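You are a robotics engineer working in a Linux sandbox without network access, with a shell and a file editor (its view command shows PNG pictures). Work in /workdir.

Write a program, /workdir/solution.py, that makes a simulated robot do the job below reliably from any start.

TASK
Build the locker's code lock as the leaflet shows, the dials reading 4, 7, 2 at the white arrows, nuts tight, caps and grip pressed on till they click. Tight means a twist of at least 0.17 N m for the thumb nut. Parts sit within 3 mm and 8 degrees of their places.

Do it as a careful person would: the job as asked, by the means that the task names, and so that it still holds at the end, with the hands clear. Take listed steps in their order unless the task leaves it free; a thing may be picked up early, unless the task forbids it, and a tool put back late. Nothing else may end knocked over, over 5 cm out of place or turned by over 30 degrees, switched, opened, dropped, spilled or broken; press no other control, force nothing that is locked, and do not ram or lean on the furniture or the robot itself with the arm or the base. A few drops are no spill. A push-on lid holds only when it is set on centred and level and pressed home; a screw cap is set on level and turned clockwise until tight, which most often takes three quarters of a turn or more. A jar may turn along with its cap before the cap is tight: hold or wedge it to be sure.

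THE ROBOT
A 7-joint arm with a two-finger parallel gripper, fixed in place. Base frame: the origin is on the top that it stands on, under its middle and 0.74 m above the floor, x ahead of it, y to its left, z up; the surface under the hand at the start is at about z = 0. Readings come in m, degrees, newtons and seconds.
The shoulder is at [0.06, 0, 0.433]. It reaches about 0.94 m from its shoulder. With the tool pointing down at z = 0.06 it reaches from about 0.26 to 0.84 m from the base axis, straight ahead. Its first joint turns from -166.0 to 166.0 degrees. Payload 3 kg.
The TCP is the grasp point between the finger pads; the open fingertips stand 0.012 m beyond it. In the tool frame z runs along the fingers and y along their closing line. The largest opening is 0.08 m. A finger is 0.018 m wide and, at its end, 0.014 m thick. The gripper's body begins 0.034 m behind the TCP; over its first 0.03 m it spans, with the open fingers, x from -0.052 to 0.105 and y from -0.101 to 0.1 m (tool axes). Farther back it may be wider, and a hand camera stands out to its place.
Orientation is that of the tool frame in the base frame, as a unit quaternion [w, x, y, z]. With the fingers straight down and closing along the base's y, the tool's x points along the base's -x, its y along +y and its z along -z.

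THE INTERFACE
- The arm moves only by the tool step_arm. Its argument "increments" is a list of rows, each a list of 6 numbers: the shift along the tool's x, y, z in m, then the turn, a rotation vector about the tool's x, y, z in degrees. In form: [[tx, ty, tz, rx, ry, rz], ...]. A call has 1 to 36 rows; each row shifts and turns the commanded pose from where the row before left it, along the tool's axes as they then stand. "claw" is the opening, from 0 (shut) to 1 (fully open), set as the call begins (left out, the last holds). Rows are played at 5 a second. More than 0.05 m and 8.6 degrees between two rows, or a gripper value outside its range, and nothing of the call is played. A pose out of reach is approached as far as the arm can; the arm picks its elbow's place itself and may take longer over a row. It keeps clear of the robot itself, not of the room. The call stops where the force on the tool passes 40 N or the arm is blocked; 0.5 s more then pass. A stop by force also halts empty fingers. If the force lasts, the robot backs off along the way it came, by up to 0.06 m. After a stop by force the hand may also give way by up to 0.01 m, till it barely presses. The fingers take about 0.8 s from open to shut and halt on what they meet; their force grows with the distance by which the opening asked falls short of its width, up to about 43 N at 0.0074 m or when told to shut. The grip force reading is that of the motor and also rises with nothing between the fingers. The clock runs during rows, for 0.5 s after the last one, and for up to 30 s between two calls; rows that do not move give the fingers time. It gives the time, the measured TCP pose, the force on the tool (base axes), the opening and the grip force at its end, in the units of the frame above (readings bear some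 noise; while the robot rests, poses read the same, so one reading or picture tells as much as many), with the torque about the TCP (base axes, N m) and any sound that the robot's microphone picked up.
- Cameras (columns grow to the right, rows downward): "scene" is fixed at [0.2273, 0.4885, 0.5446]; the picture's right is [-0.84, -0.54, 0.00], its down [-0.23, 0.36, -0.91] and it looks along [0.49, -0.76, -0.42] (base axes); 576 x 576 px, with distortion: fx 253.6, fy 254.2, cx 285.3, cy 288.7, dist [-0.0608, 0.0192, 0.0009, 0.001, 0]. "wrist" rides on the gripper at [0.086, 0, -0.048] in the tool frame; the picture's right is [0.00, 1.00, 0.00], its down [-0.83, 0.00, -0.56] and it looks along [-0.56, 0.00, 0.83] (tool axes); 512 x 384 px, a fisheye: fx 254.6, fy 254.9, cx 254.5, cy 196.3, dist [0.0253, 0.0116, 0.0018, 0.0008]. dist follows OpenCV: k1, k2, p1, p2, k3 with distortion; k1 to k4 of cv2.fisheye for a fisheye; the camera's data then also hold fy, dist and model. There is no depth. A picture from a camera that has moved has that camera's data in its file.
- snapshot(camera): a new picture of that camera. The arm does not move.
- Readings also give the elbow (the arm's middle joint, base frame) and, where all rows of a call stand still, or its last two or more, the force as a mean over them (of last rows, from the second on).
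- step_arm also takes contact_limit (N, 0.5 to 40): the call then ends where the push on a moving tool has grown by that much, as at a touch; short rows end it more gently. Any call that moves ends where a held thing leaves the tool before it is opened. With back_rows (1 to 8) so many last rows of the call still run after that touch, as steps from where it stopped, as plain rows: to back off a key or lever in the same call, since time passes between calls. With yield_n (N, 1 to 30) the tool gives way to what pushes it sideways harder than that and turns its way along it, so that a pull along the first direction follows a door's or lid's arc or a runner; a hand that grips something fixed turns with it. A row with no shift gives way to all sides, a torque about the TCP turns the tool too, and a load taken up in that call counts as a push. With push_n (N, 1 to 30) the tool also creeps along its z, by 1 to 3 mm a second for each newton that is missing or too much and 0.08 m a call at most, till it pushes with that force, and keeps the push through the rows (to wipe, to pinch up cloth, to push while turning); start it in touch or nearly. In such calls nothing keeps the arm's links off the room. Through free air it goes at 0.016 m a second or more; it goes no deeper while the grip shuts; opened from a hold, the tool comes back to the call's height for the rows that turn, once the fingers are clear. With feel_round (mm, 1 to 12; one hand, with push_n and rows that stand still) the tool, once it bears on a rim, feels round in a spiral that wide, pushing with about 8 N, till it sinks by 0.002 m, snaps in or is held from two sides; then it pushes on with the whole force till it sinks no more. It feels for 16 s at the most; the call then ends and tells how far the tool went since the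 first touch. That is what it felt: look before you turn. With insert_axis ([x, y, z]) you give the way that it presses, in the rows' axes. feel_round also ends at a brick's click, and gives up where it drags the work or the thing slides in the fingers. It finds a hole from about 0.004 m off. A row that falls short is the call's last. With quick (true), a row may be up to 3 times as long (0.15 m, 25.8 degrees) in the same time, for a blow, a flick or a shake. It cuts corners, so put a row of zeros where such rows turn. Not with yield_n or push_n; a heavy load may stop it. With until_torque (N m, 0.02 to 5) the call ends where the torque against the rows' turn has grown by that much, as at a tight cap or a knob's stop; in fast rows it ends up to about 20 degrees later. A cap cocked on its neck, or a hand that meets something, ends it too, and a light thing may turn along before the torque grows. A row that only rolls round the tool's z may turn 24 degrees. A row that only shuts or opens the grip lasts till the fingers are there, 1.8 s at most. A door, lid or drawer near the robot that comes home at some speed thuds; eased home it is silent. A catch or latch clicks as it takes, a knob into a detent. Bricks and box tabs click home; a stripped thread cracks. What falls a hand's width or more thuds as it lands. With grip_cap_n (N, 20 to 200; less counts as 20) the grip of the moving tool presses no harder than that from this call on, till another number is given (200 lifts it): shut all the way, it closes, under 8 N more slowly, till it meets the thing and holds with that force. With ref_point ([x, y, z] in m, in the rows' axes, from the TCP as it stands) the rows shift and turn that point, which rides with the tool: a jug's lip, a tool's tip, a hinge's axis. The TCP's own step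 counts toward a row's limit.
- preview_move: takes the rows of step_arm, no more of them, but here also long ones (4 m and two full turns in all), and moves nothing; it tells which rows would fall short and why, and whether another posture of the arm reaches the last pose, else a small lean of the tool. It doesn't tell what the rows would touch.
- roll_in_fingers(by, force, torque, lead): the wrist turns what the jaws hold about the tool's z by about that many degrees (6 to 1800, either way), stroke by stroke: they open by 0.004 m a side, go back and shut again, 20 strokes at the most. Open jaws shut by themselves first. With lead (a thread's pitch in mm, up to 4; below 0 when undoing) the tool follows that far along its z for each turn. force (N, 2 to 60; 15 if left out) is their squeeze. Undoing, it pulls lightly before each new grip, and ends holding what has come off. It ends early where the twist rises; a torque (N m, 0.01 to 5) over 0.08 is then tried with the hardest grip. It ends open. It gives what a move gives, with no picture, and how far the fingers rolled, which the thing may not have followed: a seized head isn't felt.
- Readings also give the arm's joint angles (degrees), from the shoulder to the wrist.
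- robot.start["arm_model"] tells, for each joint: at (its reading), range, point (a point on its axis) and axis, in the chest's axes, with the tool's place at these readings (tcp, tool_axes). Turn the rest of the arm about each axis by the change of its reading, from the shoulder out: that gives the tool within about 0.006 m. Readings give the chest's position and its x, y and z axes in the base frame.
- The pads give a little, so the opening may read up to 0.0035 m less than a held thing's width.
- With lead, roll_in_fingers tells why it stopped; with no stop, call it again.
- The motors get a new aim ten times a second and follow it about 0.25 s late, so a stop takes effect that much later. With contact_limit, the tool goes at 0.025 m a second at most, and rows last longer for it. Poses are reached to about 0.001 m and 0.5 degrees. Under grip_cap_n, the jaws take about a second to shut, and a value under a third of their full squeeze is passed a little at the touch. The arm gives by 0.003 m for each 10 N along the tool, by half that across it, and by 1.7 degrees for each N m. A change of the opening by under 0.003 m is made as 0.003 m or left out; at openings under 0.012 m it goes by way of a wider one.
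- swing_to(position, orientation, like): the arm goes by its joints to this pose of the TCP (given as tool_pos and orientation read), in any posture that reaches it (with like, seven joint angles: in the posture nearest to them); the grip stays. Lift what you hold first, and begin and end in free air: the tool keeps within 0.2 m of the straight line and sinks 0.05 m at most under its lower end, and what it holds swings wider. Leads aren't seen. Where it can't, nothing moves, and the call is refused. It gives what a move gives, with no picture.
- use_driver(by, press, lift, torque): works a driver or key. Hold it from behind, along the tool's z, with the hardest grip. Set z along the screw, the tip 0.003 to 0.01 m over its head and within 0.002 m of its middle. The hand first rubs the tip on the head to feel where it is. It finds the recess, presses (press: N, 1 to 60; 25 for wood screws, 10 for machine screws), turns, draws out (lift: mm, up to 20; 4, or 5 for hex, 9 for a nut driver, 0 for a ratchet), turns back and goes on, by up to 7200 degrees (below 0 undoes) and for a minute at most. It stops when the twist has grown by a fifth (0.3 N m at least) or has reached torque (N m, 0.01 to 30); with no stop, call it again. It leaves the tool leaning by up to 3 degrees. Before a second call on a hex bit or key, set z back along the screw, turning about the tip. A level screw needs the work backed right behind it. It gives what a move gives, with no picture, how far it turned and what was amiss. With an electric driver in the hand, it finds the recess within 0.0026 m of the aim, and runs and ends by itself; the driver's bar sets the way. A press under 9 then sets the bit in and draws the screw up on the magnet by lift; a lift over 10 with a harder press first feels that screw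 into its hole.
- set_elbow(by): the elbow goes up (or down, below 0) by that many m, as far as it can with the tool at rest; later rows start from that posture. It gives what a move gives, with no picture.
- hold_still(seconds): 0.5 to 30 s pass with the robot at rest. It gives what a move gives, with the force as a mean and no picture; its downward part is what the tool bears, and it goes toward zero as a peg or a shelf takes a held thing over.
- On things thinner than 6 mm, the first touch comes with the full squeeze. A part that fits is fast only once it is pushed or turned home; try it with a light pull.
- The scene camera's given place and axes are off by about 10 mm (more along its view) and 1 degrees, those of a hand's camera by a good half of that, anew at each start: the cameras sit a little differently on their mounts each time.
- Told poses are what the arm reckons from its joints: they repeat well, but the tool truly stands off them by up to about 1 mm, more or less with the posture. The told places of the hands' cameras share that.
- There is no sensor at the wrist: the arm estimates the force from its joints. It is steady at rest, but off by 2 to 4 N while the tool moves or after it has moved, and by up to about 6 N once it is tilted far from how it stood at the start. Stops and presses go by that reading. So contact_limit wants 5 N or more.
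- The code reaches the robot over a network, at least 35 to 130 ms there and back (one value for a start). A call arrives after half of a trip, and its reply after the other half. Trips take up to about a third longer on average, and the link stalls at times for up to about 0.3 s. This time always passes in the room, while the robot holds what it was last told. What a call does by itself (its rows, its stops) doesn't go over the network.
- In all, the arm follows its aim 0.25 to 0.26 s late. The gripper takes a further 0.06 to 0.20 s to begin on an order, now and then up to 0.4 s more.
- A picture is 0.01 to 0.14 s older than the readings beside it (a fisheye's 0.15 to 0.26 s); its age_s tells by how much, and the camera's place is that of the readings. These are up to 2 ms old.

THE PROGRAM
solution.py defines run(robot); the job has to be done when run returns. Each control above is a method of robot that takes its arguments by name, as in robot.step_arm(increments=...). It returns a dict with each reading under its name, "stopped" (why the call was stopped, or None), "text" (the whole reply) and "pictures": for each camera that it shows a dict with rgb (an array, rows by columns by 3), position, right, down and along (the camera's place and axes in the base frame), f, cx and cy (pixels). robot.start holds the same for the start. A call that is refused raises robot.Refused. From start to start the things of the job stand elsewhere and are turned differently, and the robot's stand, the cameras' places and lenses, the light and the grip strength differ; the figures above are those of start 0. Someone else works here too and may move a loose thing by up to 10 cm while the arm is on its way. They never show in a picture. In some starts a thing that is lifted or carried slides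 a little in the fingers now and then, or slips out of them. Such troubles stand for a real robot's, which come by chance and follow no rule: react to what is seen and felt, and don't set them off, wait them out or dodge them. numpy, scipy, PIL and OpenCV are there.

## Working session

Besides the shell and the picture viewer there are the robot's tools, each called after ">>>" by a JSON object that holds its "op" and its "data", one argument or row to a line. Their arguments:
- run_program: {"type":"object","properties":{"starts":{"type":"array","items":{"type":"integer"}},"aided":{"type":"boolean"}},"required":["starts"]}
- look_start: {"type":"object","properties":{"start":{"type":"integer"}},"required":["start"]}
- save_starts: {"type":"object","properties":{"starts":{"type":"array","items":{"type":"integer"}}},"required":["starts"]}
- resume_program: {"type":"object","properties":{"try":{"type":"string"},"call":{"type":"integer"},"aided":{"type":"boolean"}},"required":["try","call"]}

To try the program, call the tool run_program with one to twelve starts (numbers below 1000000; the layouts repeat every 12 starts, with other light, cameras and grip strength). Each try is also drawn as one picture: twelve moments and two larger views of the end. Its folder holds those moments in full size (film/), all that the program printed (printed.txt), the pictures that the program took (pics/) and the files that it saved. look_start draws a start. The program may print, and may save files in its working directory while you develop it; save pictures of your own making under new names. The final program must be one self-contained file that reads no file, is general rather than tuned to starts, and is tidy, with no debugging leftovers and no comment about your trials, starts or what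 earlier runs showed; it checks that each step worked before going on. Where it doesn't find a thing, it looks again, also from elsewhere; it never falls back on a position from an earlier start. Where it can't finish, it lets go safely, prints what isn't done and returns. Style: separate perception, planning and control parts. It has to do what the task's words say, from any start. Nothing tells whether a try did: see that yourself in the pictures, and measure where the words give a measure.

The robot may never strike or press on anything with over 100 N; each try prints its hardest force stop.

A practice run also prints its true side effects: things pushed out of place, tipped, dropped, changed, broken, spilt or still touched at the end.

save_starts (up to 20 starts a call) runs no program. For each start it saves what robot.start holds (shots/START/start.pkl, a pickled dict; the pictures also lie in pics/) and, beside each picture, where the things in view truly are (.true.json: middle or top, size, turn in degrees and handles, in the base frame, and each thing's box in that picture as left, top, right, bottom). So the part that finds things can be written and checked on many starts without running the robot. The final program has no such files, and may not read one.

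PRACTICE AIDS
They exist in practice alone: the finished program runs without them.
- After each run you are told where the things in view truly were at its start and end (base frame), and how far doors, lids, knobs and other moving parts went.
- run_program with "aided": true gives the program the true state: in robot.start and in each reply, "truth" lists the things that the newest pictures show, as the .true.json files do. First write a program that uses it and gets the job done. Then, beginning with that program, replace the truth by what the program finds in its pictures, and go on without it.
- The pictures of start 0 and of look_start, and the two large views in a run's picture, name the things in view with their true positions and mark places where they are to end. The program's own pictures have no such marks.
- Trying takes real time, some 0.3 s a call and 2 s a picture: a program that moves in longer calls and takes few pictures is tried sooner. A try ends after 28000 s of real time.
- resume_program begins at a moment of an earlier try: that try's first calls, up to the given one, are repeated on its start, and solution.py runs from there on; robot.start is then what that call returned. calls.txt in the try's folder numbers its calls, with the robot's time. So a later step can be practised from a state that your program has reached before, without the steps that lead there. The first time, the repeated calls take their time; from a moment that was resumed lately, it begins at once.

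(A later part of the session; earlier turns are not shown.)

```bash
cd /workdir && cat src/e_arm.py src/f_job.py
```

```text
# ============================================================================ control

TOUCH, NUDGE, PRESS = 6.0, 12.0, 30.0
NUT_TORQUE = 0.25


class Arm:
    """Moves the tool through poses and keeps the latest readings."""

    def __init__(self, robot):
        self.robot = robot
        self.heard = ''
        self.note(robot.start)

    def note(self, reply):
        w, x, y, z = reply['orientation']
        self.pose = shift(*(1000 * np.array(reply['tool_pos'])))
        self.pose[:3, :3] = Rotation.from_quat([x, y, z, w]).as_matrix()
        self.elbow = 1000 * np.array(reply['elbow'])
        self.opening = 1000 * reply['opening']
        self.stopped = reply['stopped']
        self.heard += ' '.join(line for line in reply['text'].splitlines() if line.startswith('heard'))

    def call(self, control, **arguments):
        try:
            self.note(getattr(self.robot, control)(**arguments))
        except self.robot.Refused as refusal:
            raise Setback(f'the robot refused a move: {refusal}') from refusal

    def follow(self, poses, **options):
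        """Plays the poses, one a row. Tells whether the arm went through without a stop."""
        for first in range(0, len(poses), 36):
            chain = [self.pose, *poses[first:first + 36]]
            steps = [untwist(inverse(before) @ after) for before, after in zip(chain, chain[1:])]
            self.call('step_arm', increments=[(step / (1000, 1000, 1000, 1, 1, 1)).tolist() for step in steps], **options)
            if self.stopped:
                return False
        return True

    def move(self, *goals, stride=35.0, rest=1, **options):
        """Goes through the goals in straight lines, by at most stride a row."""
        return self.follow(path([self.pose, *goals], stride) + [goals[-1]] * rest, **options)

    def off(self, goal):
        return length(self.pose[:3, 3] - goal[:3, 3])

    def elbow_aside(self):
        """How far the elbow has swung out of the upright plane through shoulder and wrist."""
        wrist, elbow = carry(self.pose, (0, 0, -WRIST_BEHIND)) - SHOULDER, self.elbow - SHOULDER
        return abs(wrist[0] * elbow[1] - wrist[1] * elbow[0]) / length(wrist[:2])

    def travel(self, *goals, **options):
        """Goes through free air and comes to rest at the last goal, the elbow up."""
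        self.move(*goals, rest=4, **options)
        if not self.stopped and (self.elbow_aside() > 60 or self.off(goals[-1]) > 2.5):
            self.call('set_elbow', by=0.2)
            self.move(goals[-1], rest=4)
        if self.stopped or self.off(goals[-1]) > 3:
            raise Setback(self.stopped or 'the arm fell short')

    def lower(self, goal, above):
        """Lines up over the goal and goes down to it till the tool meets something. Returns the height left."""
        for height, stride in ((above + 4, 10), (above, 2.5)):
            if not self.move(shift(z=height) @ goal, stride=stride):
                raise Setback(self.stopped)
        return self.sink(goal, TOUCH)

    def sink(self, goal, limit):
        self.move(goal, stride=3, contact_limit=limit)
        return self.pose[2, 3] - goal[2, 3]

    def rise(self, height):
        self.move(shift(z=height) @ self.pose, stride=8)

    def push(self, force, **options):
        """Presses straight down with a force."""
        down = carry(inverse(self.pose), self.pose[:3, 3] - (0, 0, 1))
        self.follow([self.pose] * 12, push_n=force, insert_axis=down.tolist(), **options)

    def jaws(self, opening):
        self.follow([self.pose] * 5, claw=min(opening / FULL_OPENING, 1.0))


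class Job:
    """Goes through the leaflet's steps, checking each one and mending what goes wrong."""

    def __init__(self, robot):
        self.arm, self.eyes = Arm(robot), Eyes(robot)
        self.bench = None
        self.part = None
        self.held = None
        self.done = []

    # ------------------------------------------------------------------ moving and looking

    def go(self, goal, **options):
        """Travels to the goal over all things, with whatever is in the hand."""
        load = None if self.held is None else carry(self.held, self.part.kind.foot)
        try:
            self.arm.travel(*self.bench.route(self.arm.pose, goal, load), **options)
        except Setback:
            self.bench.failed.append(goal)
            raise

    def look(self):
        return self.eyes.look(self.arm.pose, self.arm.opening)

    def look_at(self, target, height, slants, swing=0.0):
        """A picture of the target, taken with the empty hand wide open."""
        views = self.bench.views(target, height, slants, heading_of(self.arm.pose) + swing)
        if not views:
            raise Setback('there is no place to look from')
        self.go(views[0], claw=1.0)
        return self.look()

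    def find_door(self):
        """Finds the door from afar, then calibrates the hand's camera on it."""
        arm = self.arm
        rough, _ = spot_door(self.eyes.overview(), (100, 900, -700, 700))
        places = [rough[:3, 3], *(carry(shift(SHOULDER[0]) @ turn(z=bearing), (480, 0, 0)) for bearing in (0, 50, -50))]
        for place, swing in itertools.product(places, (45, -45)):
            arm.travel(at_height(arm.pose, 340), at_height(viewpoint(place, bearing_of(place) + swing, 15, 300, 5), 340), claw=1.0)
            door = locate_door(self.look(), around(place, 300))
            if door is None:
                continue
            self.bench = Bench(door)
            views = [view for x, heading in ((-100, 90), (100, 90), (0, 180), (100, 270), (-100, 270), (0, 0))
                     for view in self.bench.views(carry(door, (x, 0, 20)), 170, (22, 14, 35), yaw_of(door) + heading)[:1]]
            pictures = []
            for view in sorted(views, key=heading_of):
                self.go(view)
                pictures.append(self.look())
            door = self.eyes.calibrate(pictures, door)
            if door is not None:
                self.bench = Bench(door)
                return
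        raise Setback('the door was not found')

    def review(self, picture, box):
        """Brings the list of loose parts up to date with what a picture shows in a box of the board's frame."""
        bench = self.bench
        screens = bench.screens()
        judged = [part for part in bench.loose if in_view(picture, part, screens)]
        bench.update(spot_parts(picture, bench.board, box, screens, judged), judged)

    def survey(self, kinds):
        """Looks over the board, and again from elsewhere, till all parts of the kinds are known."""
        bench = self.bench
        rounds = ((250, 0, grid(-280, 280, 30, 30, 280)), (190, 180, grid(-340, 340, -55, 115, 170)))
        for height, swing, spots in rounds:
            targets = list(carry(bench.board, spots))
            while targets and any(map(bench.lacks, kinds)):
                targets.sort(key=lambda target: length(target - self.arm.pose[:3, 3]))
                self.review(self.look_at(targets.pop(0), height, (24, 14, 35), swing), np.array(BOARD) + (-20, 20, -20, 20))

    def inspect(self, part):
        """Looks at a part from straight above; returns it as it is found there."""
        bench, kind = self.bench, part.kind
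        for swing in (0, 120):
            picture = self.look_at(part.place, 170 if kind.long else 125, (0, 8, -8, 16, -16, 25), swing)
            self.review(picture, around(carry(inverse(bench.board), part.place), 60 + kind.radius))
            part = next((other for other in bench.loose if other.kind is kind and length(other.place - part.place) < 15), None)
            if part is None:
                raise Setback(f'the {kind.name} is no longer where it was seen')
            pose = orient(picture, part, bench.screens()) if kind in (WHEEL, DIAL) else part.pose
            if pose is not None:
                part.pose = pose
                return part
        raise Setback(f'the turn of the {kind.name} could not be read')

    # ------------------------------------------------------------------ handling

    def grasp(self, part, tool):
        """Takes a loose part with the tool at this pose, after a last look at it."""
        arm, kind = self.arm, part.kind
        above = kind.height - kind.lowest_tips + 2
        self.go(shift(z=above + 8) @ tool, claw=(kind.width + 2 * JAW_GAP) / FULL_OPENING)
        picture = self.look()
        pose, quality = fit_part(picture, part, self.bench.screens(), (1.5, 1.5, 0.2, 0.01, 0.01))
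        if quality < kind.least - 0.1 or length(pose[:3, 3] - part.place) > 5:
            raise Setback(f'the {kind.name} has been moved')
        tool, part.pose = pose @ inverse(part.pose) @ tool, pose
        if arm.lower(tool, above) > 2.5 and arm.sink(tool, TOUCH) > 2.5 or arm.off(tool) > 4:
            self.bench.failed.append(tool)
            raise Setback(f'the fingers met something beside the {kind.name}')
        if arm.stopped:
            arm.rise(1)
        arm.jaws(0)
        self.bench.loose.remove(part)
        self.part, self.held = part, inverse(arm.pose) @ pose
        self.check_grip()

    def check_grip(self):
        if not -4 < self.arm.opening - self.part.kind.width < 2:
            raise Setback(f'the {self.part.kind.name} is not in the fingers as it should be')

    def see_held(self, picture):
        """Measures how the part sits in the fingers."""
        kind = self.part.kind
        self.check_grip()
        pose, quality = refine(picture, kind.shape, picture.tool @ self.held,
                               (0.5, 0.3, 0.8, 0.3, 2, 0.001 if kind.round else 2), pivot=picture.tool)
        if quality < kind.least - 0.15:
            raise Setback(f'the {kind.name} has shifted in the fingers')
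        self.held = inverse(picture.tool) @ pose

    def let_go(self):
        """Opens the jaws a little and lifts them clear."""
        self.arm.jaws(self.arm.opening + 9)
        self.held = None
        self.withdraw()

    def withdraw(self):
        self.arm.move(self.bench.route(self.arm.pose, shift(z=10) @ self.arm.pose)[-2], stride=12)

    def set_down(self, spot, tool):
        """Puts the part in the hand on a spot of the board."""
        part = self.part
        self.go(shift(z=14) @ tool)
        self.check_grip()
        self.arm.lower(shift(z=-3) @ tool, 8)
        part.pose = at_height(levelled(self.arm.pose @ self.held), spot[2, 3])
        self.bench.loose.append(part)
        self.let_go()
        return part

    def pick_up(self, step):
        """Takes a part for the step, by way of a handier spot if need be. Returns the tool's pose at the seat."""
        bench, kind = self.bench, step.kind
        if not any(part.kind is kind for part in bench.loose):
            self.survey([kind])
        parts = [part for part in bench.loose if part.kind is kind]
        if not parts:
            raise Setback(f'no {kind.name} was found')
        part = self.inspect(min(parts, key=lambda part: length(part.place - bench.door.place)))
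        if bench.grasp_for(part, step, heading_of(self.arm.pose)) is None:
            way = bench.way_nearer(part, step, heading_of(self.arm.pose))
            if way is None:
                raise Setback(f'the {kind.name} lies where it cannot be taken')
            spot, up, down = way
            self.grasp(part, up)
            part = self.inspect(self.set_down(spot, down))
        plan = bench.grasp_for(part, step, heading_of(self.arm.pose))
        if plan is None:
            raise Setback(f'there is no way to take the {kind.name} to its seat')
        self.grasp(part, plan[0])
        return plan[1]

    # ------------------------------------------------------------------ fitting

    def see_door(self, picture, seat):
        """Brings the door's pose up to date, most exactly at a seat."""
        bench = self.bench
        screens = bench.screens(bench.door) + ([] if self.held is None else [(self.part.kind.shape, picture.tool @ self.held)])
        pose, quality = refine(picture, DOOR.shape, bench.door.pose, (2, 2, 1.5, 0.2, 0.2, 0.4),
                               (7, 5, 4, 3, 2, 1.5, 1.5), screens, bench.door.pose @ seat)
        if quality < 0.55:
            raise Setback('the door is not where it was')
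        bench.move_door(levelled(pose @ seat) @ inverse(seat))

    def aim(self, step, seat, tool):
        """Holds the part over its seat and looks. Returns the tool's pose with the part seated."""
        self.go(shift(z=step.rise + 14) @ tool)
        picture = self.look()
        self.see_held(picture)
        self.see_door(picture, seat)
        goal = self.bench.door.pose @ seat
        if not step.kind.round:
            tool = turn(z=yaw_of(goal) - yaw_of(tool @ self.held)) @ tool
        return shift(*(goal[:3, 3] - (tool @ self.held)[:3, 3])) @ tool

    def insert(self, step, tool):
        """Lowers the part into its place, easing it in where it catches. Tells whether it went in."""
        arm, kind = self.arm, step.kind
        deep, enough = shift(z=-2) @ tool, kind.proud + 3.5
        if arm.lower(deep, step.rise + 4) < enough or arm.sink(deep, NUDGE) < enough:
            return True
        middle = levelled(tool @ self.held)
        for yaw in (3, -3, 6, -6) if kind in (WHEEL, DIAL) else ():
            turned = middle @ turn(z=yaw) @ inverse(middle) @ deep
            arm.move(at_height(turned, arm.pose[2, 3] + 2.5), stride=3)
            if arm.sink(turned, TOUCH) < enough:
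                return True
        arm.push(NUDGE, feel_round=3)
        return arm.pose[2, 3] - deep[2, 3] < enough

    def screw_on(self, tool):
        """Runs the nut down its stud and tightens it."""
        arm = self.arm
        for _ in range(7):
            arm.call('roll_in_fingers', by=720, lead=1, torque=NUT_TORQUE)
            if 'twist' in (arm.stopped or ''):
                break
            arm.move(shift(z=2) @ tool, stride=3)
        arm.move(shift(z=1.5) @ tool, stride=3)
        arm.jaws(0)
        tight = not arm.follow([arm.pose @ turn(z=angle) for angle in range(4, 64, 4)], until_torque=NUT_TORQUE)
        arm.follow([arm.pose @ turn(z=angle) for angle in range(8, 64, 8)])
        return tight

    def press_on(self, tool):
        """Presses a cap or the grip home with the shut fingertips. Tells whether it clicked."""
        arm, kind = self.arm, self.part.kind
        top = carry(self.part.pose, (0, 0, kind.face + FINGER_TIP))
        over = tool_pose(top, heading_of(tool))
        self.go(shift(z=12) @ over, claw=0.0)
        arm.lower(shift(z=-2) @ over, kind.proud + 5)
        arm.push(PRESS)
        if 'snap' not in arm.heard:
            arm.move(shift(z=-8) @ arm.pose, stride=0.7)
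        self.withdraw()
        return 'snap' in arm.heard

    def confirm(self, step, seat):
        """Checks by eye that the part sits in its place."""
        bench, kind = self.bench, step.kind
        picture = self.look_at(carry(bench.door.pose, seat[:3, 3]), 170 if kind.long else 125, (0, 8, 16))
        self.see_door(picture, seat)
        part = Part(kind, bench.door.pose @ seat)
        pose, quality = fit_part(picture, part, bench.screens(), (2, 2, 0.3, 0.01, 0.01))
        if kind in (WHEEL, DIAL):
            pose = orient(picture, Part(kind, pose), bench.screens())
        error = None if pose is None else untwist(inverse(bench.door.pose @ step.seat) @ pose)
        if error is None or quality < kind.least - 0.1 or length(error[:3]) > 2.8 or abs(error[5]) > 6.5:
            raise Setback(f'{step.name} does not sit right')
        bench.built.append(Part(kind, pose))

    def fit(self, step):
        """Takes a part and fits it as the step says."""
        arm, kind = self.arm, step.kind
        seat = step.seat
        tool = self.pick_up(step)
        arm.heard = ''
        for _ in range(3):
            tool = self.aim(step, seat, tool)
            if self.insert(step, tool):
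                break
        else:
            raise Setback(f'{step.name} would not go in')
        self.part.pose = self.bench.door.pose @ seat
        fast = kind is not NUT or self.screw_on(tool)
        self.let_go()
        if kind in (CAP, GRIP) and 'snap' not in arm.heard:
            fast = self.press_on(tool)
        self.confirm(step, seat)
        if not fast:
            raise Setback(f'{step.name} is not fast')

    def recover(self):
        """Frees the hand after a setback."""
        if self.held is not None and self.arm.opening > 5:
            self.withdraw()
            way = self.bench.way_down(self.part, self.held)
            self.set_down(*way)
        else:
            self.held = None
            self.withdraw()

    def build(self):
        self.find_door()
        self.survey(KINDS)
        for step in STEPS[len(self.done):]:
            for attempt in range(4):
                try:
                    self.fit(step)
                    break
                except Setback as setback:
                    print(f'{step.name}: {setback}')
                    self.recover()
            else:
                raise Setback(step.name)
            self.done.append(step)


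def run(robot):
    job = Job(robot)
    job.build()
```

```bash
cd /workdir && cat src/c_perception.py
```

```text
# ============================================================================ perception

class Picture:
    """A picture, its lens, and the pose of its camera in the base frame."""

    def __init__(self, data, opening=None):
        self.data = data
        self.opening = opening
        self.told = shift(*(1000 * np.array(data['position'])))
        self.told[:3, :3] = Rotation.from_matrix(np.c_[data['right'], data['down'], data['along']]).as_matrix()
        self.pose = self.told
        self.tool = None
        self.image = cv2.GaussianBlur(np.float32(data['rgb']), (0, 0), 0.7)
        steps = length(self.image[:, 1:] - self.image[:, :-1], axis=2)
        self.grain = max(float(np.median(steps)), 1.0)

    def project(self, points):
        """Pixels of points that are given in the camera's frame."""
        data, k = self.data, self.data['dist']
        x, y, z = np.moveaxis(points, -1, 0)
        if data['model'] == 'fisheye':
            across = np.maximum(np.hypot(x, y), 1e-9)
            angle = np.arctan2(across, z)
            scale = angle * np.polyval([*k[::-1], 1], angle ** 2) / across
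            u, v = x * scale, y * scale
        else:
            x, y = x / np.maximum(z, 1e-3), y / np.maximum(z, 1e-3)
            r2 = np.minimum(x * x + y * y, 9)
            scale = np.polyval([k[4], k[1], k[0], 1], r2)
            u = x * scale + 2 * k[2] * x * y + k[3] * (r2 + 2 * x * x)
            v = y * scale + 2 * k[3] * x * y + k[2] * (r2 + 2 * y * y)
        return np.stack([data['f'] * u + data['cx'], data['fy'] * v + data['cy']], -1)

    def pixels(self, points):
        """Pixels of points that are given in the base frame."""
        return self.project(carry(inverse(self.pose), points))

    def covers(self, pixels):
        rows, columns = self.image.shape[:2]
        u, v = np.moveaxis(pixels, -1, 0)
        inside = (u > 3) & (u < columns - 4) & (v > 3) & (v < rows - 4)
        if self.data['model'] == 'fisheye':
            inside &= (np.hypot(u - columns / 2, v - rows / 2) < 0.54 * columns) & (v < 0.93 * rows)
        return inside

    def sample(self, pixels):
        pixels = np.clip(pixels, -9, 9999).astype(np.float32)
        return cv2.remap(self.image, pixels[..., 0], pixels[..., 1], cv2.INTER_CUBIC, borderMode=cv2.BORDER_REPLICATE)

    def shows(self, points):
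        """Which points of the base frame lie in the picture, clear of the fingers."""
        shown = self.covers(self.pixels(points))
        if self.tool is not None:
            in_tool = inverse(self.tool)
            shown &= ~finger_shape(self.opening).hides(carry(in_tool, self.eye), carry(in_tool, points), 1.5)
        return shown

    def colours(self, points):
        """The colours at those points of the base frame that show."""
        points = points[self.shows(points)]
        return self.sample(self.pixels(points)[None])[0] if len(points) else np.zeros((0, 3))

    def plan(self, frame, box, step):
        """The picture laid onto a box in the frame's x, y plane, and where that is valid."""
        x, y = np.meshgrid(np.arange(box[0], box[1], step), np.arange(box[2], box[3], step))
        points = carry(frame, np.stack([x, y, np.zeros_like(x)], -1))
        return self.sample(self.pixels(points)), self.shows(points.reshape(-1, 3)).reshape(x.shape)

    def edge_near(self, pixels, normals, window):
        """How far along its normal the likeliest edge lies from each pixel, and how clear it is."""
        offsets = np.arange(-window - 0.75, window + 0.76, 0.25)
        probes = pixels[:, None] + offsets[None, :, None] * normals[:, None]
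        sideways = np.c_[-normals[:, 1], normals[:, 0]][:, None]
        profile = sum(self.sample(probes + side * sideways) for side in (-1, 0, 1)) / 3
        slope = length(profile[:, 4:] - profile[:, :-4], axis=2)
        offsets = offsets[3:-3]
        before, middle, after = slope[:, :-2], slope[:, 1:-1], slope[:, 2:]
        merit = np.where((middle >= before) & (middle > after), np.sqrt(middle), 0) * np.exp(-(offsets / window) ** 2)
        best = np.arange(len(pixels)), merit.argmax(1)
        bend = np.minimum(before[best] - 2 * middle[best] + after[best], -1e-6)
        offset = offsets[best[1]] + 0.25 * np.clip(0.5 * (before[best] - after[best]) / bend, -1, 1)
        clarity = np.clip((middle[best] / self.grain - 1.2) / 3, 0, 1)
        return offset, np.where(merit[best] > 0, clarity, 0)

    @property
    def eye(self):
        return self.pose[:3, 3]


class Sighting:
    """A shape in a picture; placing gives its pose in the camera's frame for the unknowns."""

    def __init__(self, picture, shape, placing, screens=()):
        self.picture, self.shape, self.placing = picture, shape, placing
        self.screens = [(other, inverse(pose) @ picture.pose) for other, pose in screens]

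    def match(self, unknowns, window):
        """Pairs the shape's visible edge points with the edges in the picture."""
        pose = self.placing(unknowns)
        points, tangents = self.shape.edges(inverse(pose)[:3, 3])
        in_camera = carry(pose, points)
        pixels = self.picture.project(in_camera)
        along = self.picture.project(carry(pose, points + 0.1 * tangents)) - pixels
        seen = self.picture.covers(pixels) & (length(along, axis=1) > 0.01)
        for other, camera in self.screens:
            seen &= ~other.hides(camera[:3, 3], carry(camera, in_camera), 0.6)
        self.points = points[seen]
        self.normals = np.c_[-along[seen, 1], along[seen, 0]] / length(along[seen], axis=1)[:, None]
        offsets, self.clarity = np.zeros((2, 0))
        if seen.any():
            offsets, self.clarity = self.picture.edge_near(pixels[seen], self.normals, window)
        self.found = pixels[seen] + offsets[:, None] * self.normals

    def misses(self, unknowns):
        pixels = self.picture.project(carry(self.placing(unknowns), self.points))
        return ((pixels - self.found) * self.normals).sum(1)

    def quality(self, unknowns):
        """The share of the visible edges that the picture bears out."""
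        self.match(unknowns, 2.0)
        return float((self.clarity * np.exp(-self.misses(unknowns) ** 2 / 1.2)).sum() / max(len(self.points), 25))


def align(sightings, spreads, windows):
    """The unknowns, expected near zero within their spreads, that lay the shapes on their edges."""
    spreads = np.array(spreads, float)
    unknowns = np.zeros(len(spreads))
    for window in windows:
        for sighting in sightings:
            sighting.match(unknowns, window)

        def misses(values):
            return np.concatenate([sighting.misses(values) for sighting in sightings])

        now = misses(unknowns)
        slopes = np.stack([(misses(unknowns + nudge) - now) * 1e3 for nudge in np.eye(len(spreads)) * 1e-3], 1)
        trust = np.concatenate([sighting.clarity for sighting in sightings])
        step = np.zeros(len(spreads))
        for _ in range(8):
            weights = trust / (1 + ((now + slopes @ step) / max(0.45, window / 4)) ** 2)
            step = np.linalg.solve(slopes.T @ (slopes * weights[:, None]) + np.diag(spreads ** -2),
                                   -slopes.T @ (weights * now) - unknowns / spreads ** 2)
        unknowns = unknowns + step
    return unknowns


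def finger_screen(picture):
    return [(finger_shape(picture.opening), picture.tool)]


def refine(picture, shape, pose, spreads, windows=(4, 3, 2, 1.5, 1.5), screens=(), pivot=None):
    """Fits a shape's pose to a wrist picture; spreads go with the axes of the pivot's frame."""
    pivot = pose if pivot is None else pivot
    seen_pivot, in_pivot = inverse(picture.pose) @ pivot, inverse(pivot) @ pose
    sighting = Sighting(picture, shape, lambda values: seen_pivot @ twist(values) @ in_pivot,
                        finger_screen(picture) + list(screens))
    unknowns = align([sighting], spreads, windows)
    return pivot @ twist(unknowns) @ in_pivot, sighting.quality(unknowns)


def edge_quality(picture, shape, pose, screens=()):
    seen = inverse(picture.pose) @ pose
    return Sighting(picture, shape, lambda _: seen, finger_screen(picture) + list(screens)).quality(None)


def correlate(image, kernel):
    return cv2.filter2D(image, -1, np.float32(kernel), borderType=cv2.BORDER_CONSTANT)


def peaks(scores, count, spacing, least):
    """Rows and columns of the highest scores that stand apart."""
    scores = scores.copy()
    for _ in range(count):
        row, column = np.unravel_index(scores.argmax(), scores.shape)
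        if scores[row, column] < least:
            return
        yield row, column
        cv2.circle(scores, (int(column), int(row)), int(spacing), -1.0, -1)


def search_outline(picture, points, tangents, frame, box, step, yaws, count):
    """Poses in the frame's plane at which a flat outline matches the picture's edges."""
    reach = int(length(points[:, :2], axis=1).max() / step) + 2
    image, valid = picture.plan(frame, np.array(box) + reach * step * np.array([-1, 1, -1, 1]), step)
    image = cv2.GaussianBlur(image, (0, 0), 0.7)
    dx, dy = (cv2.Sobel(image, -1, *order, scale=1 / 8) for order in ((1, 0), (0, 1)))
    norm = valid / ((dx * dx + dy * dy).sum(2) + (2.0 * picture.grain) ** 2)
    fields = np.float32((dx * dx - dy * dy).sum(2) * norm), np.float32(2 * (dx * dy).sum(2) * norm)
    scores = []
    for yaw in yaws:
        cells = tuple(np.rint(carry(turn(z=yaw), points)[:, 1::-1] / step).astype(int).T + reach)
        doubled = 2 * (np.arctan2(tangents[:, 1], tangents[:, 0]) + np.radians(yaw + 90))
        score = 0
        for field, weights in zip(fields, (np.cos(doubled), np.sin(doubled))):
            kernel = np.zeros((2 * reach + 1,) * 2)
            np.add.at(kernel, cells, weights / len(points))
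            score = score + correlate(field, kernel)[reach:-reach, reach:-reach]
        scores.append(score)
    scores = np.array(scores)
    return [frame @ shift(box[0] + column * step, box[2] + row * step) @ turn(z=yaws[scores[:, row, column].argmax()])
            for row, column in peaks(scores.max(0), count, 10 / step, 0.15)]


def unhidden(picture, points, screens):
    """Which points show in the picture, clear of the fingers and the screens."""
    shown = picture.shows(points)
    for shape, pose in screens:
        shown &= ~shape.hides(carry(inverse(pose), picture.eye), carry(inverse(pose), points), 0.5)
    return shown


def bare_board(picture, board, screens):
    """Points of the work board that show in the picture."""
    points = carry(board, grid(BOARD[0] + 8, BOARD[1], BOARD[2] + 8, BOARD[3], 15))
    return points[unhidden(picture, points, screens)]


def in_view(picture, part, screens):
    """Whether the part shows nearly whole, and from near and high enough to be judged."""
    sight = picture.eye - part.place
    shown = unhidden(picture, carry(part.pose, part.kind.swatch), screens).mean()
    return length(sight) < 380 and sight[2] > 0.66 * length(sight) and shown > 0.85


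def coloured_right(picture, part, ground):
    """Whether the part's face has its kind's colour, set against the board's points nearby."""
    apart = length(ground - part.place, axis=1)
    nearby = ground[np.argsort(np.where(apart > min(part.kind.radius, 40) + 8, apart, np.inf))[:80]]
    face, board = picture.colours(carry(part.pose, part.kind.swatch)), picture.colours(nearby)
    if min(len(face), len(board)) < 10:
        return False
    red, green, blue = (np.median(face, 0) + 1) / (np.median(board, 0) + 1)
    tint = (red + green + blue) / 3, red / green, blue / green
    return all(low <= value <= high for value, (low, high) in zip(tint, part.kind.tints))


def shows_bore(picture, part):
    """Whether the middle of the part's face is much darker than the rest."""
    bore, face = (picture.sample(picture.pixels(carry(part.pose, circle(radius, part.kind.face)))[None])
                  for radius in (1.2, 7.5))
    return bore.mean() < 0.6 * np.median(face)


def fit_part(picture, part, screens, spreads=(3, 3, 0.05, 0.01, 0.01)):
    """A part's pose fitted to the picture and the fit's quality; a doubtful fit is begun again nearby."""
    spreads = (*spreads, 3 if part.kind.long else 0.001)
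    scale = picture.data['f'] / length(picture.eye - part.place)
    windows = (1.5 + 2.5 * scale, 1.5 + 1.5 * scale, 1.5 + 0.7 * scale, 1.5, 1.5)
    pose, quality = refine(picture, part.kind.shape, part.pose, spreads, windows, screens)
    if 0.36 < quality < part.kind.least + 0.12:
        fits = [refine(picture, part.kind.shape, shift(*offset) @ pose, spreads, windows[2:], screens)
                for offset in circle(2.2, 0, 5)]
        return max((pose, quality), *fits, key=lambda fit: fit[1])
    return pose, quality


def guess_long(picture, kind, level, box):
    """Poses on a level at which the outline of a long part's face matches the picture."""
    edges = (abs(kind.shape.points[:, 2] - kind.face) < 1) & (abs(kind.shape.tangents[:, 2]) < 0.1)
    faces = search_outline(picture, kind.shape.points[edges], kind.shape.tangents[edges],
                           level @ shift(z=kind.face), box, 3.0, range(0, 360, 4), 4)
    return [face @ shift(z=-kind.face) for face in faces]


def guess_small(picture, kind, level, box):
    """Poses on a level at which a small part matches the picture, sought tile by tile as it looks there."""
    plane = level @ shift(z=kind.face)
    tile = 0.3 * carry(inverse(plane), picture.eye)[2]
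    poses = []
    for middle in grid(box[0] + tile / 2, box[1] + tile / 2, box[2] + tile / 2, box[3] + tile / 2, tile):
        eye = carry(inverse(plane), picture.eye) - middle
        if length(eye[:2]) < 1.3 * eye[2] and picture.shows(carry(plane, middle + circle(tile / 2, 0, 4))).any():
            points, tangents = kind.shape.edges(eye + (0, 0, kind.face))
            starts, ends = (eye + (ray - eye) * (eye[2] / (eye[2] - ray[:, 2:]))
                            for ray in (points - (0, 0, kind.face), points + 0.1 * tangents - (0, 0, kind.face)))
            poses += search_outline(picture, starts, ends - starts, plane @ shift(*middle),
                                    tile * np.array([-0.5, 0.5, -0.5, 0.5]), 1.2, (0,), 3)
    return [pose @ shift(z=-kind.face) for pose in poses]


def spot_parts(picture, board, box, screens, known=(), kinds=KINDS, levels=None):
    """The parts that stand upright in a box of the board's frame, on their rests or on the levels given."""
    ground, found = bare_board(picture, board, screens), []

    def likely(part):
        return (in_view(picture, part, screens) and coloured_right(picture, part, ground)
                and not any(map(part.overlaps, found)))

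    for group in ((COVER, BOLT, WHEEL, DIAL), (NUT, CAP, GRIP)):
        guesses = [part for part in known if part.kind in group]
        guesses += [Part(kind, pose) for kind in group if kind in kinds for rest in levels or kind.rests
                    for pose in (guess_long if kind.long else guess_small)(picture, kind, board @ shift(z=rest), box)]
        fits = [(part.kind, *fit_part(picture, part, screens)) for part in guesses if likely(part)]
        for kind, pose, quality in sorted(fits, key=lambda fit: -fit[2]):
            part = Part(kind, pose)
            if quality > kind.least and likely(part) and (kind is not NUT or shows_bore(picture, part)):
                found.append(part)
    return found


def spot_door(picture, box):
    """The likeliest pose of the door in a box of the base frame, by its teal plate, with a score."""
    step, reach = 4.0, 44
    image, valid = picture.plan(shift(z=28), box, step)
    red, green, blue = np.moveaxis(image, -1, 0)
    teal = np.float32(np.clip(((green + blue) / 2 - red) / (image.mean(2) + 10) * 4 - 0.4, 0, 1) * valid)
    x, y = np.meshgrid(*[np.arange(-reach, reach + 1) * step] * 2)
    best = (-1.0, None)
    for yaw in range(0, 360, 5):
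        u, v, _ = np.moveaxis(carry(turn(z=-yaw), np.stack([x, y, 0 * x], -1)), -1, 0)
        plate, around = (abs(u) < 130) & (abs(v) < 75), (abs(u) < 150) & (abs(v) < 95)
        grey = ((abs(u) < 108) & (abs(v + 7) < 30)) | ((abs(u) < 45) & (abs(v - 50) < 9))
        areas = plate & ~grey, grey, around & ~plate
        scores = correlate(teal, sum(weight * area / area.sum() for weight, area in zip((1, -0.4, -0.8), areas)))
        row, column = np.unravel_index(scores.argmax(), scores.shape)
        if scores[row, column] > best[0]:
            best = scores[row, column], shift(box[0] + column * step, box[2] + row * step, BOARD_TOP) @ turn(z=yaw)
    return best[1], float(best[0])


def calibrate(pictures, door, mount):
    """The door's pose and the camera's pose in the tool's frame, from views of door and fingers.

    The door is held at the height given until the fingers have been found.
    """
    def mount_at(values):
        return mount @ twist(values[:6])

    def door_at(values):
        return door @ twist([*values[6:9], 0, 0, values[9]])

    for windows, with_fingers, height_spread in (((14, 11, 9, 7, 5, 4, 3), False, 0.01), ((9, 7, 6, 5, 4, 3), True, 0.05),
                                                 ((3, 2, 1.5, 1.5), True, 5)):
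        doors, fingers = [], []
        for picture in pictures:
            picture.pose = picture.tool @ mount
            doors.append(Sighting(picture, DOOR.shape,
                                  lambda values, tool=picture.tool: inverse(tool @ mount_at(values)) @ door_at(values),
                                  finger_screen(picture)))
            fingers.append(Sighting(picture, finger_shape(picture.opening), lambda values: inverse(mount_at(values))))
        unknowns = align(doors + fingers * with_fingers, [5, 5, 5, 1, 1, 1, 10, 10, height_spread, 3], windows)
        quality = min(np.median([sighting.quality(unknowns) for sighting in group]) for group in (doors, fingers))
        door, mount = door_at(unknowns), mount_at(unknowns)
    return door, mount, quality


def dial_face(step):
    """A drawing of the dial's digits, ink as one, as seen from above with y along the rows."""
    size = int(44 / step)
    face = np.zeros((size, size), np.float32)
    for digit in range(10):
        glyph = np.zeros((90, 80), np.uint8)
        cv2.putText(glyph, str(digit), (10, 75), cv2.FONT_HERSHEY_SIMPLEX, 2.6, 255, 9)
        left, top, width, height = cv2.boundingRect(glyph)
        scale = 7.7 / height
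        to_dial = turn(z=36 * digit) @ shift(y=-15.6) @ np.diag([scale * 0.92, -scale, 1, 1])
        to_face = shift(22 / step, 22 / step) @ np.diag([1 / step, 1 / step, 1, 1]) @ to_dial
        warp = (to_face @ shift(-left - width / 2, -top - height / 2))[:2, [0, 1, 3]]
        face += cv2.warpAffine(cv2.GaussianBlur(np.float32(glyph) / 255, (0, 0), 4), warp, (size, size))
    return face


def best_turn(seen, shown, model):
    """The turn that lays rings of a model on the rings seen, and by how much it beats any other."""
    seen = (seen - ((seen * shown).sum(1) / np.maximum(shown.sum(1), 1))[:, None]) * shown
    model = model - model.mean(1, keepdims=True)
    scores = np.fft.irfft(np.fft.rfft(seen) * np.conj(np.fft.rfft(model))).sum(0)
    scores /= length(seen) * length(model) * np.sqrt(shown.mean()) + 1e-6
    best = int(scores.argmax())
    return best, scores[best] - scores[abs(wrap(np.arange(360) - best)) > 25].max()


def face_rings(picture, part, radii, screens):
    """Rings of points on a part's face, a degree apart, their colours, and which of them show."""
    rings = np.stack([circle(radius, part.kind.face, 360) for radius in radii])
    points = carry(part.pose, rings)
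    shown = unhidden(picture, points.reshape(-1, 3), screens).reshape(rings.shape[:2])
    return rings, picture.sample(picture.pixels(points)), shown


def read_dial(picture, part, screens):
    """The dial's pose turned to match its digits, and by how much that beats any other reading."""
    step = 0.25
    rings, colours, shown = face_rings(picture, part, np.arange(11.5, 20, 0.5), screens)
    cells = np.float32((rings + 22) / step)
    model = cv2.remap(dial_face(step), cells[..., 0], cells[..., 1], cv2.INTER_LINEAR)
    light = colours.mean(2)
    nearby = cv2.blur(np.tile(light * shown, 3), (45, 99)) / (cv2.blur(np.tile(1.0 * shown, 3), (45, 99)) + 1e-6)
    yaw, margin = best_turn(1 - light / np.maximum(nearby[:, 360:720], 1), shown, model)
    return part.pose @ turn(z=yaw), margin


def find_notch(picture, part, screens):
    """The wheel's pose turned to match its notch, and by how much that beats any other turn."""
    hub = Shape().barrel(8, 8, WHEEL.height), part.pose
    rings, colours, shown = face_rings(picture, part, np.arange(11.5, 15.6, 0.5), [hub, *screens])
    yellow = np.log(np.maximum(colours[..., :2].mean(2) - colours[..., 2], 0) + 0.15 * colours.mean())
    notch = 1.0 * ((abs(rings[..., 0]) < 4.1) & (rings[..., 1] < 0))
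    yaw, margin = best_turn(-yellow, shown, notch - cv2.blur(notch, (41, 1), borderType=cv2.BORDER_REPLICATE))
    return part.pose @ turn(z=yaw), margin


def orient(picture, part, screens):
    """The pose of a wheel or dial that is seen from above, with its turn, or None if that isn't sure."""
    read, least = (read_dial, 0.06) if part.kind is DIAL else (find_notch, 0.15)
    rough, _ = read(picture, part, screens)
    pose, margin = read(picture, Part(part.kind, fit_part(picture, Part(part.kind, rough), screens)[0]), screens)
    return pose if margin > least else None


def locate_door(picture, box, screens=()):
    """The door's pose in a wrist picture, sought in a box of the base frame, or None."""
    rough, _ = spot_door(picture, box)
    fits = [refine(picture, DOOR.shape, rough @ turn(z=yaw), (15, 15, 3, 0.5, 0.5, 4), (9, 7, 5, 4, 3, 2, 1.5),
                   [(shape, rough @ turn(z=yaw) @ seat) for shape, seat in screens]) for yaw in (0, 180)]
    pose, quality = max(fits, key=lambda fit: fit[1])
    return shift(*pose[:2, 3], BOARD_TOP) @ turn(z=yaw_of(pose)) if quality > 0.6 else None


class Eyes:
    """Takes pictures, and puts right what the robot tells of its hand camera's place."""

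    def __init__(self, robot):
        self.robot = robot
        self.mounts = []
        self.correction = np.eye(4)

    def overview(self):
        return Picture(self.robot.snapshot(camera='scene')['pictures']['scene'])

    def look(self, tool, opening):
        picture = Picture(self.robot.snapshot(camera='wrist')['pictures']['wrist'], opening)
        self.mounts.append(inverse(tool) @ picture.told)
        picture.tool = picture.told @ inverse(np.mean(self.mounts, 0))
        picture.pose = picture.told @ self.correction
        return picture

    def calibrate(self, pictures, door):
        """Finds the camera's true place from views of the door. Returns the door's pose, or None."""
        told = np.mean(self.mounts, 0)
        for picture in pictures:
            picture.tool = picture.told @ inverse(told)
        for lift in (0, 5, -5, 10, -10):
            pose, mount, quality = calibrate(pictures, shift(z=lift) @ door, told)
            if quality > 0.68:
                self.correction = inverse(told) @ mount
                return pose
        return None
```

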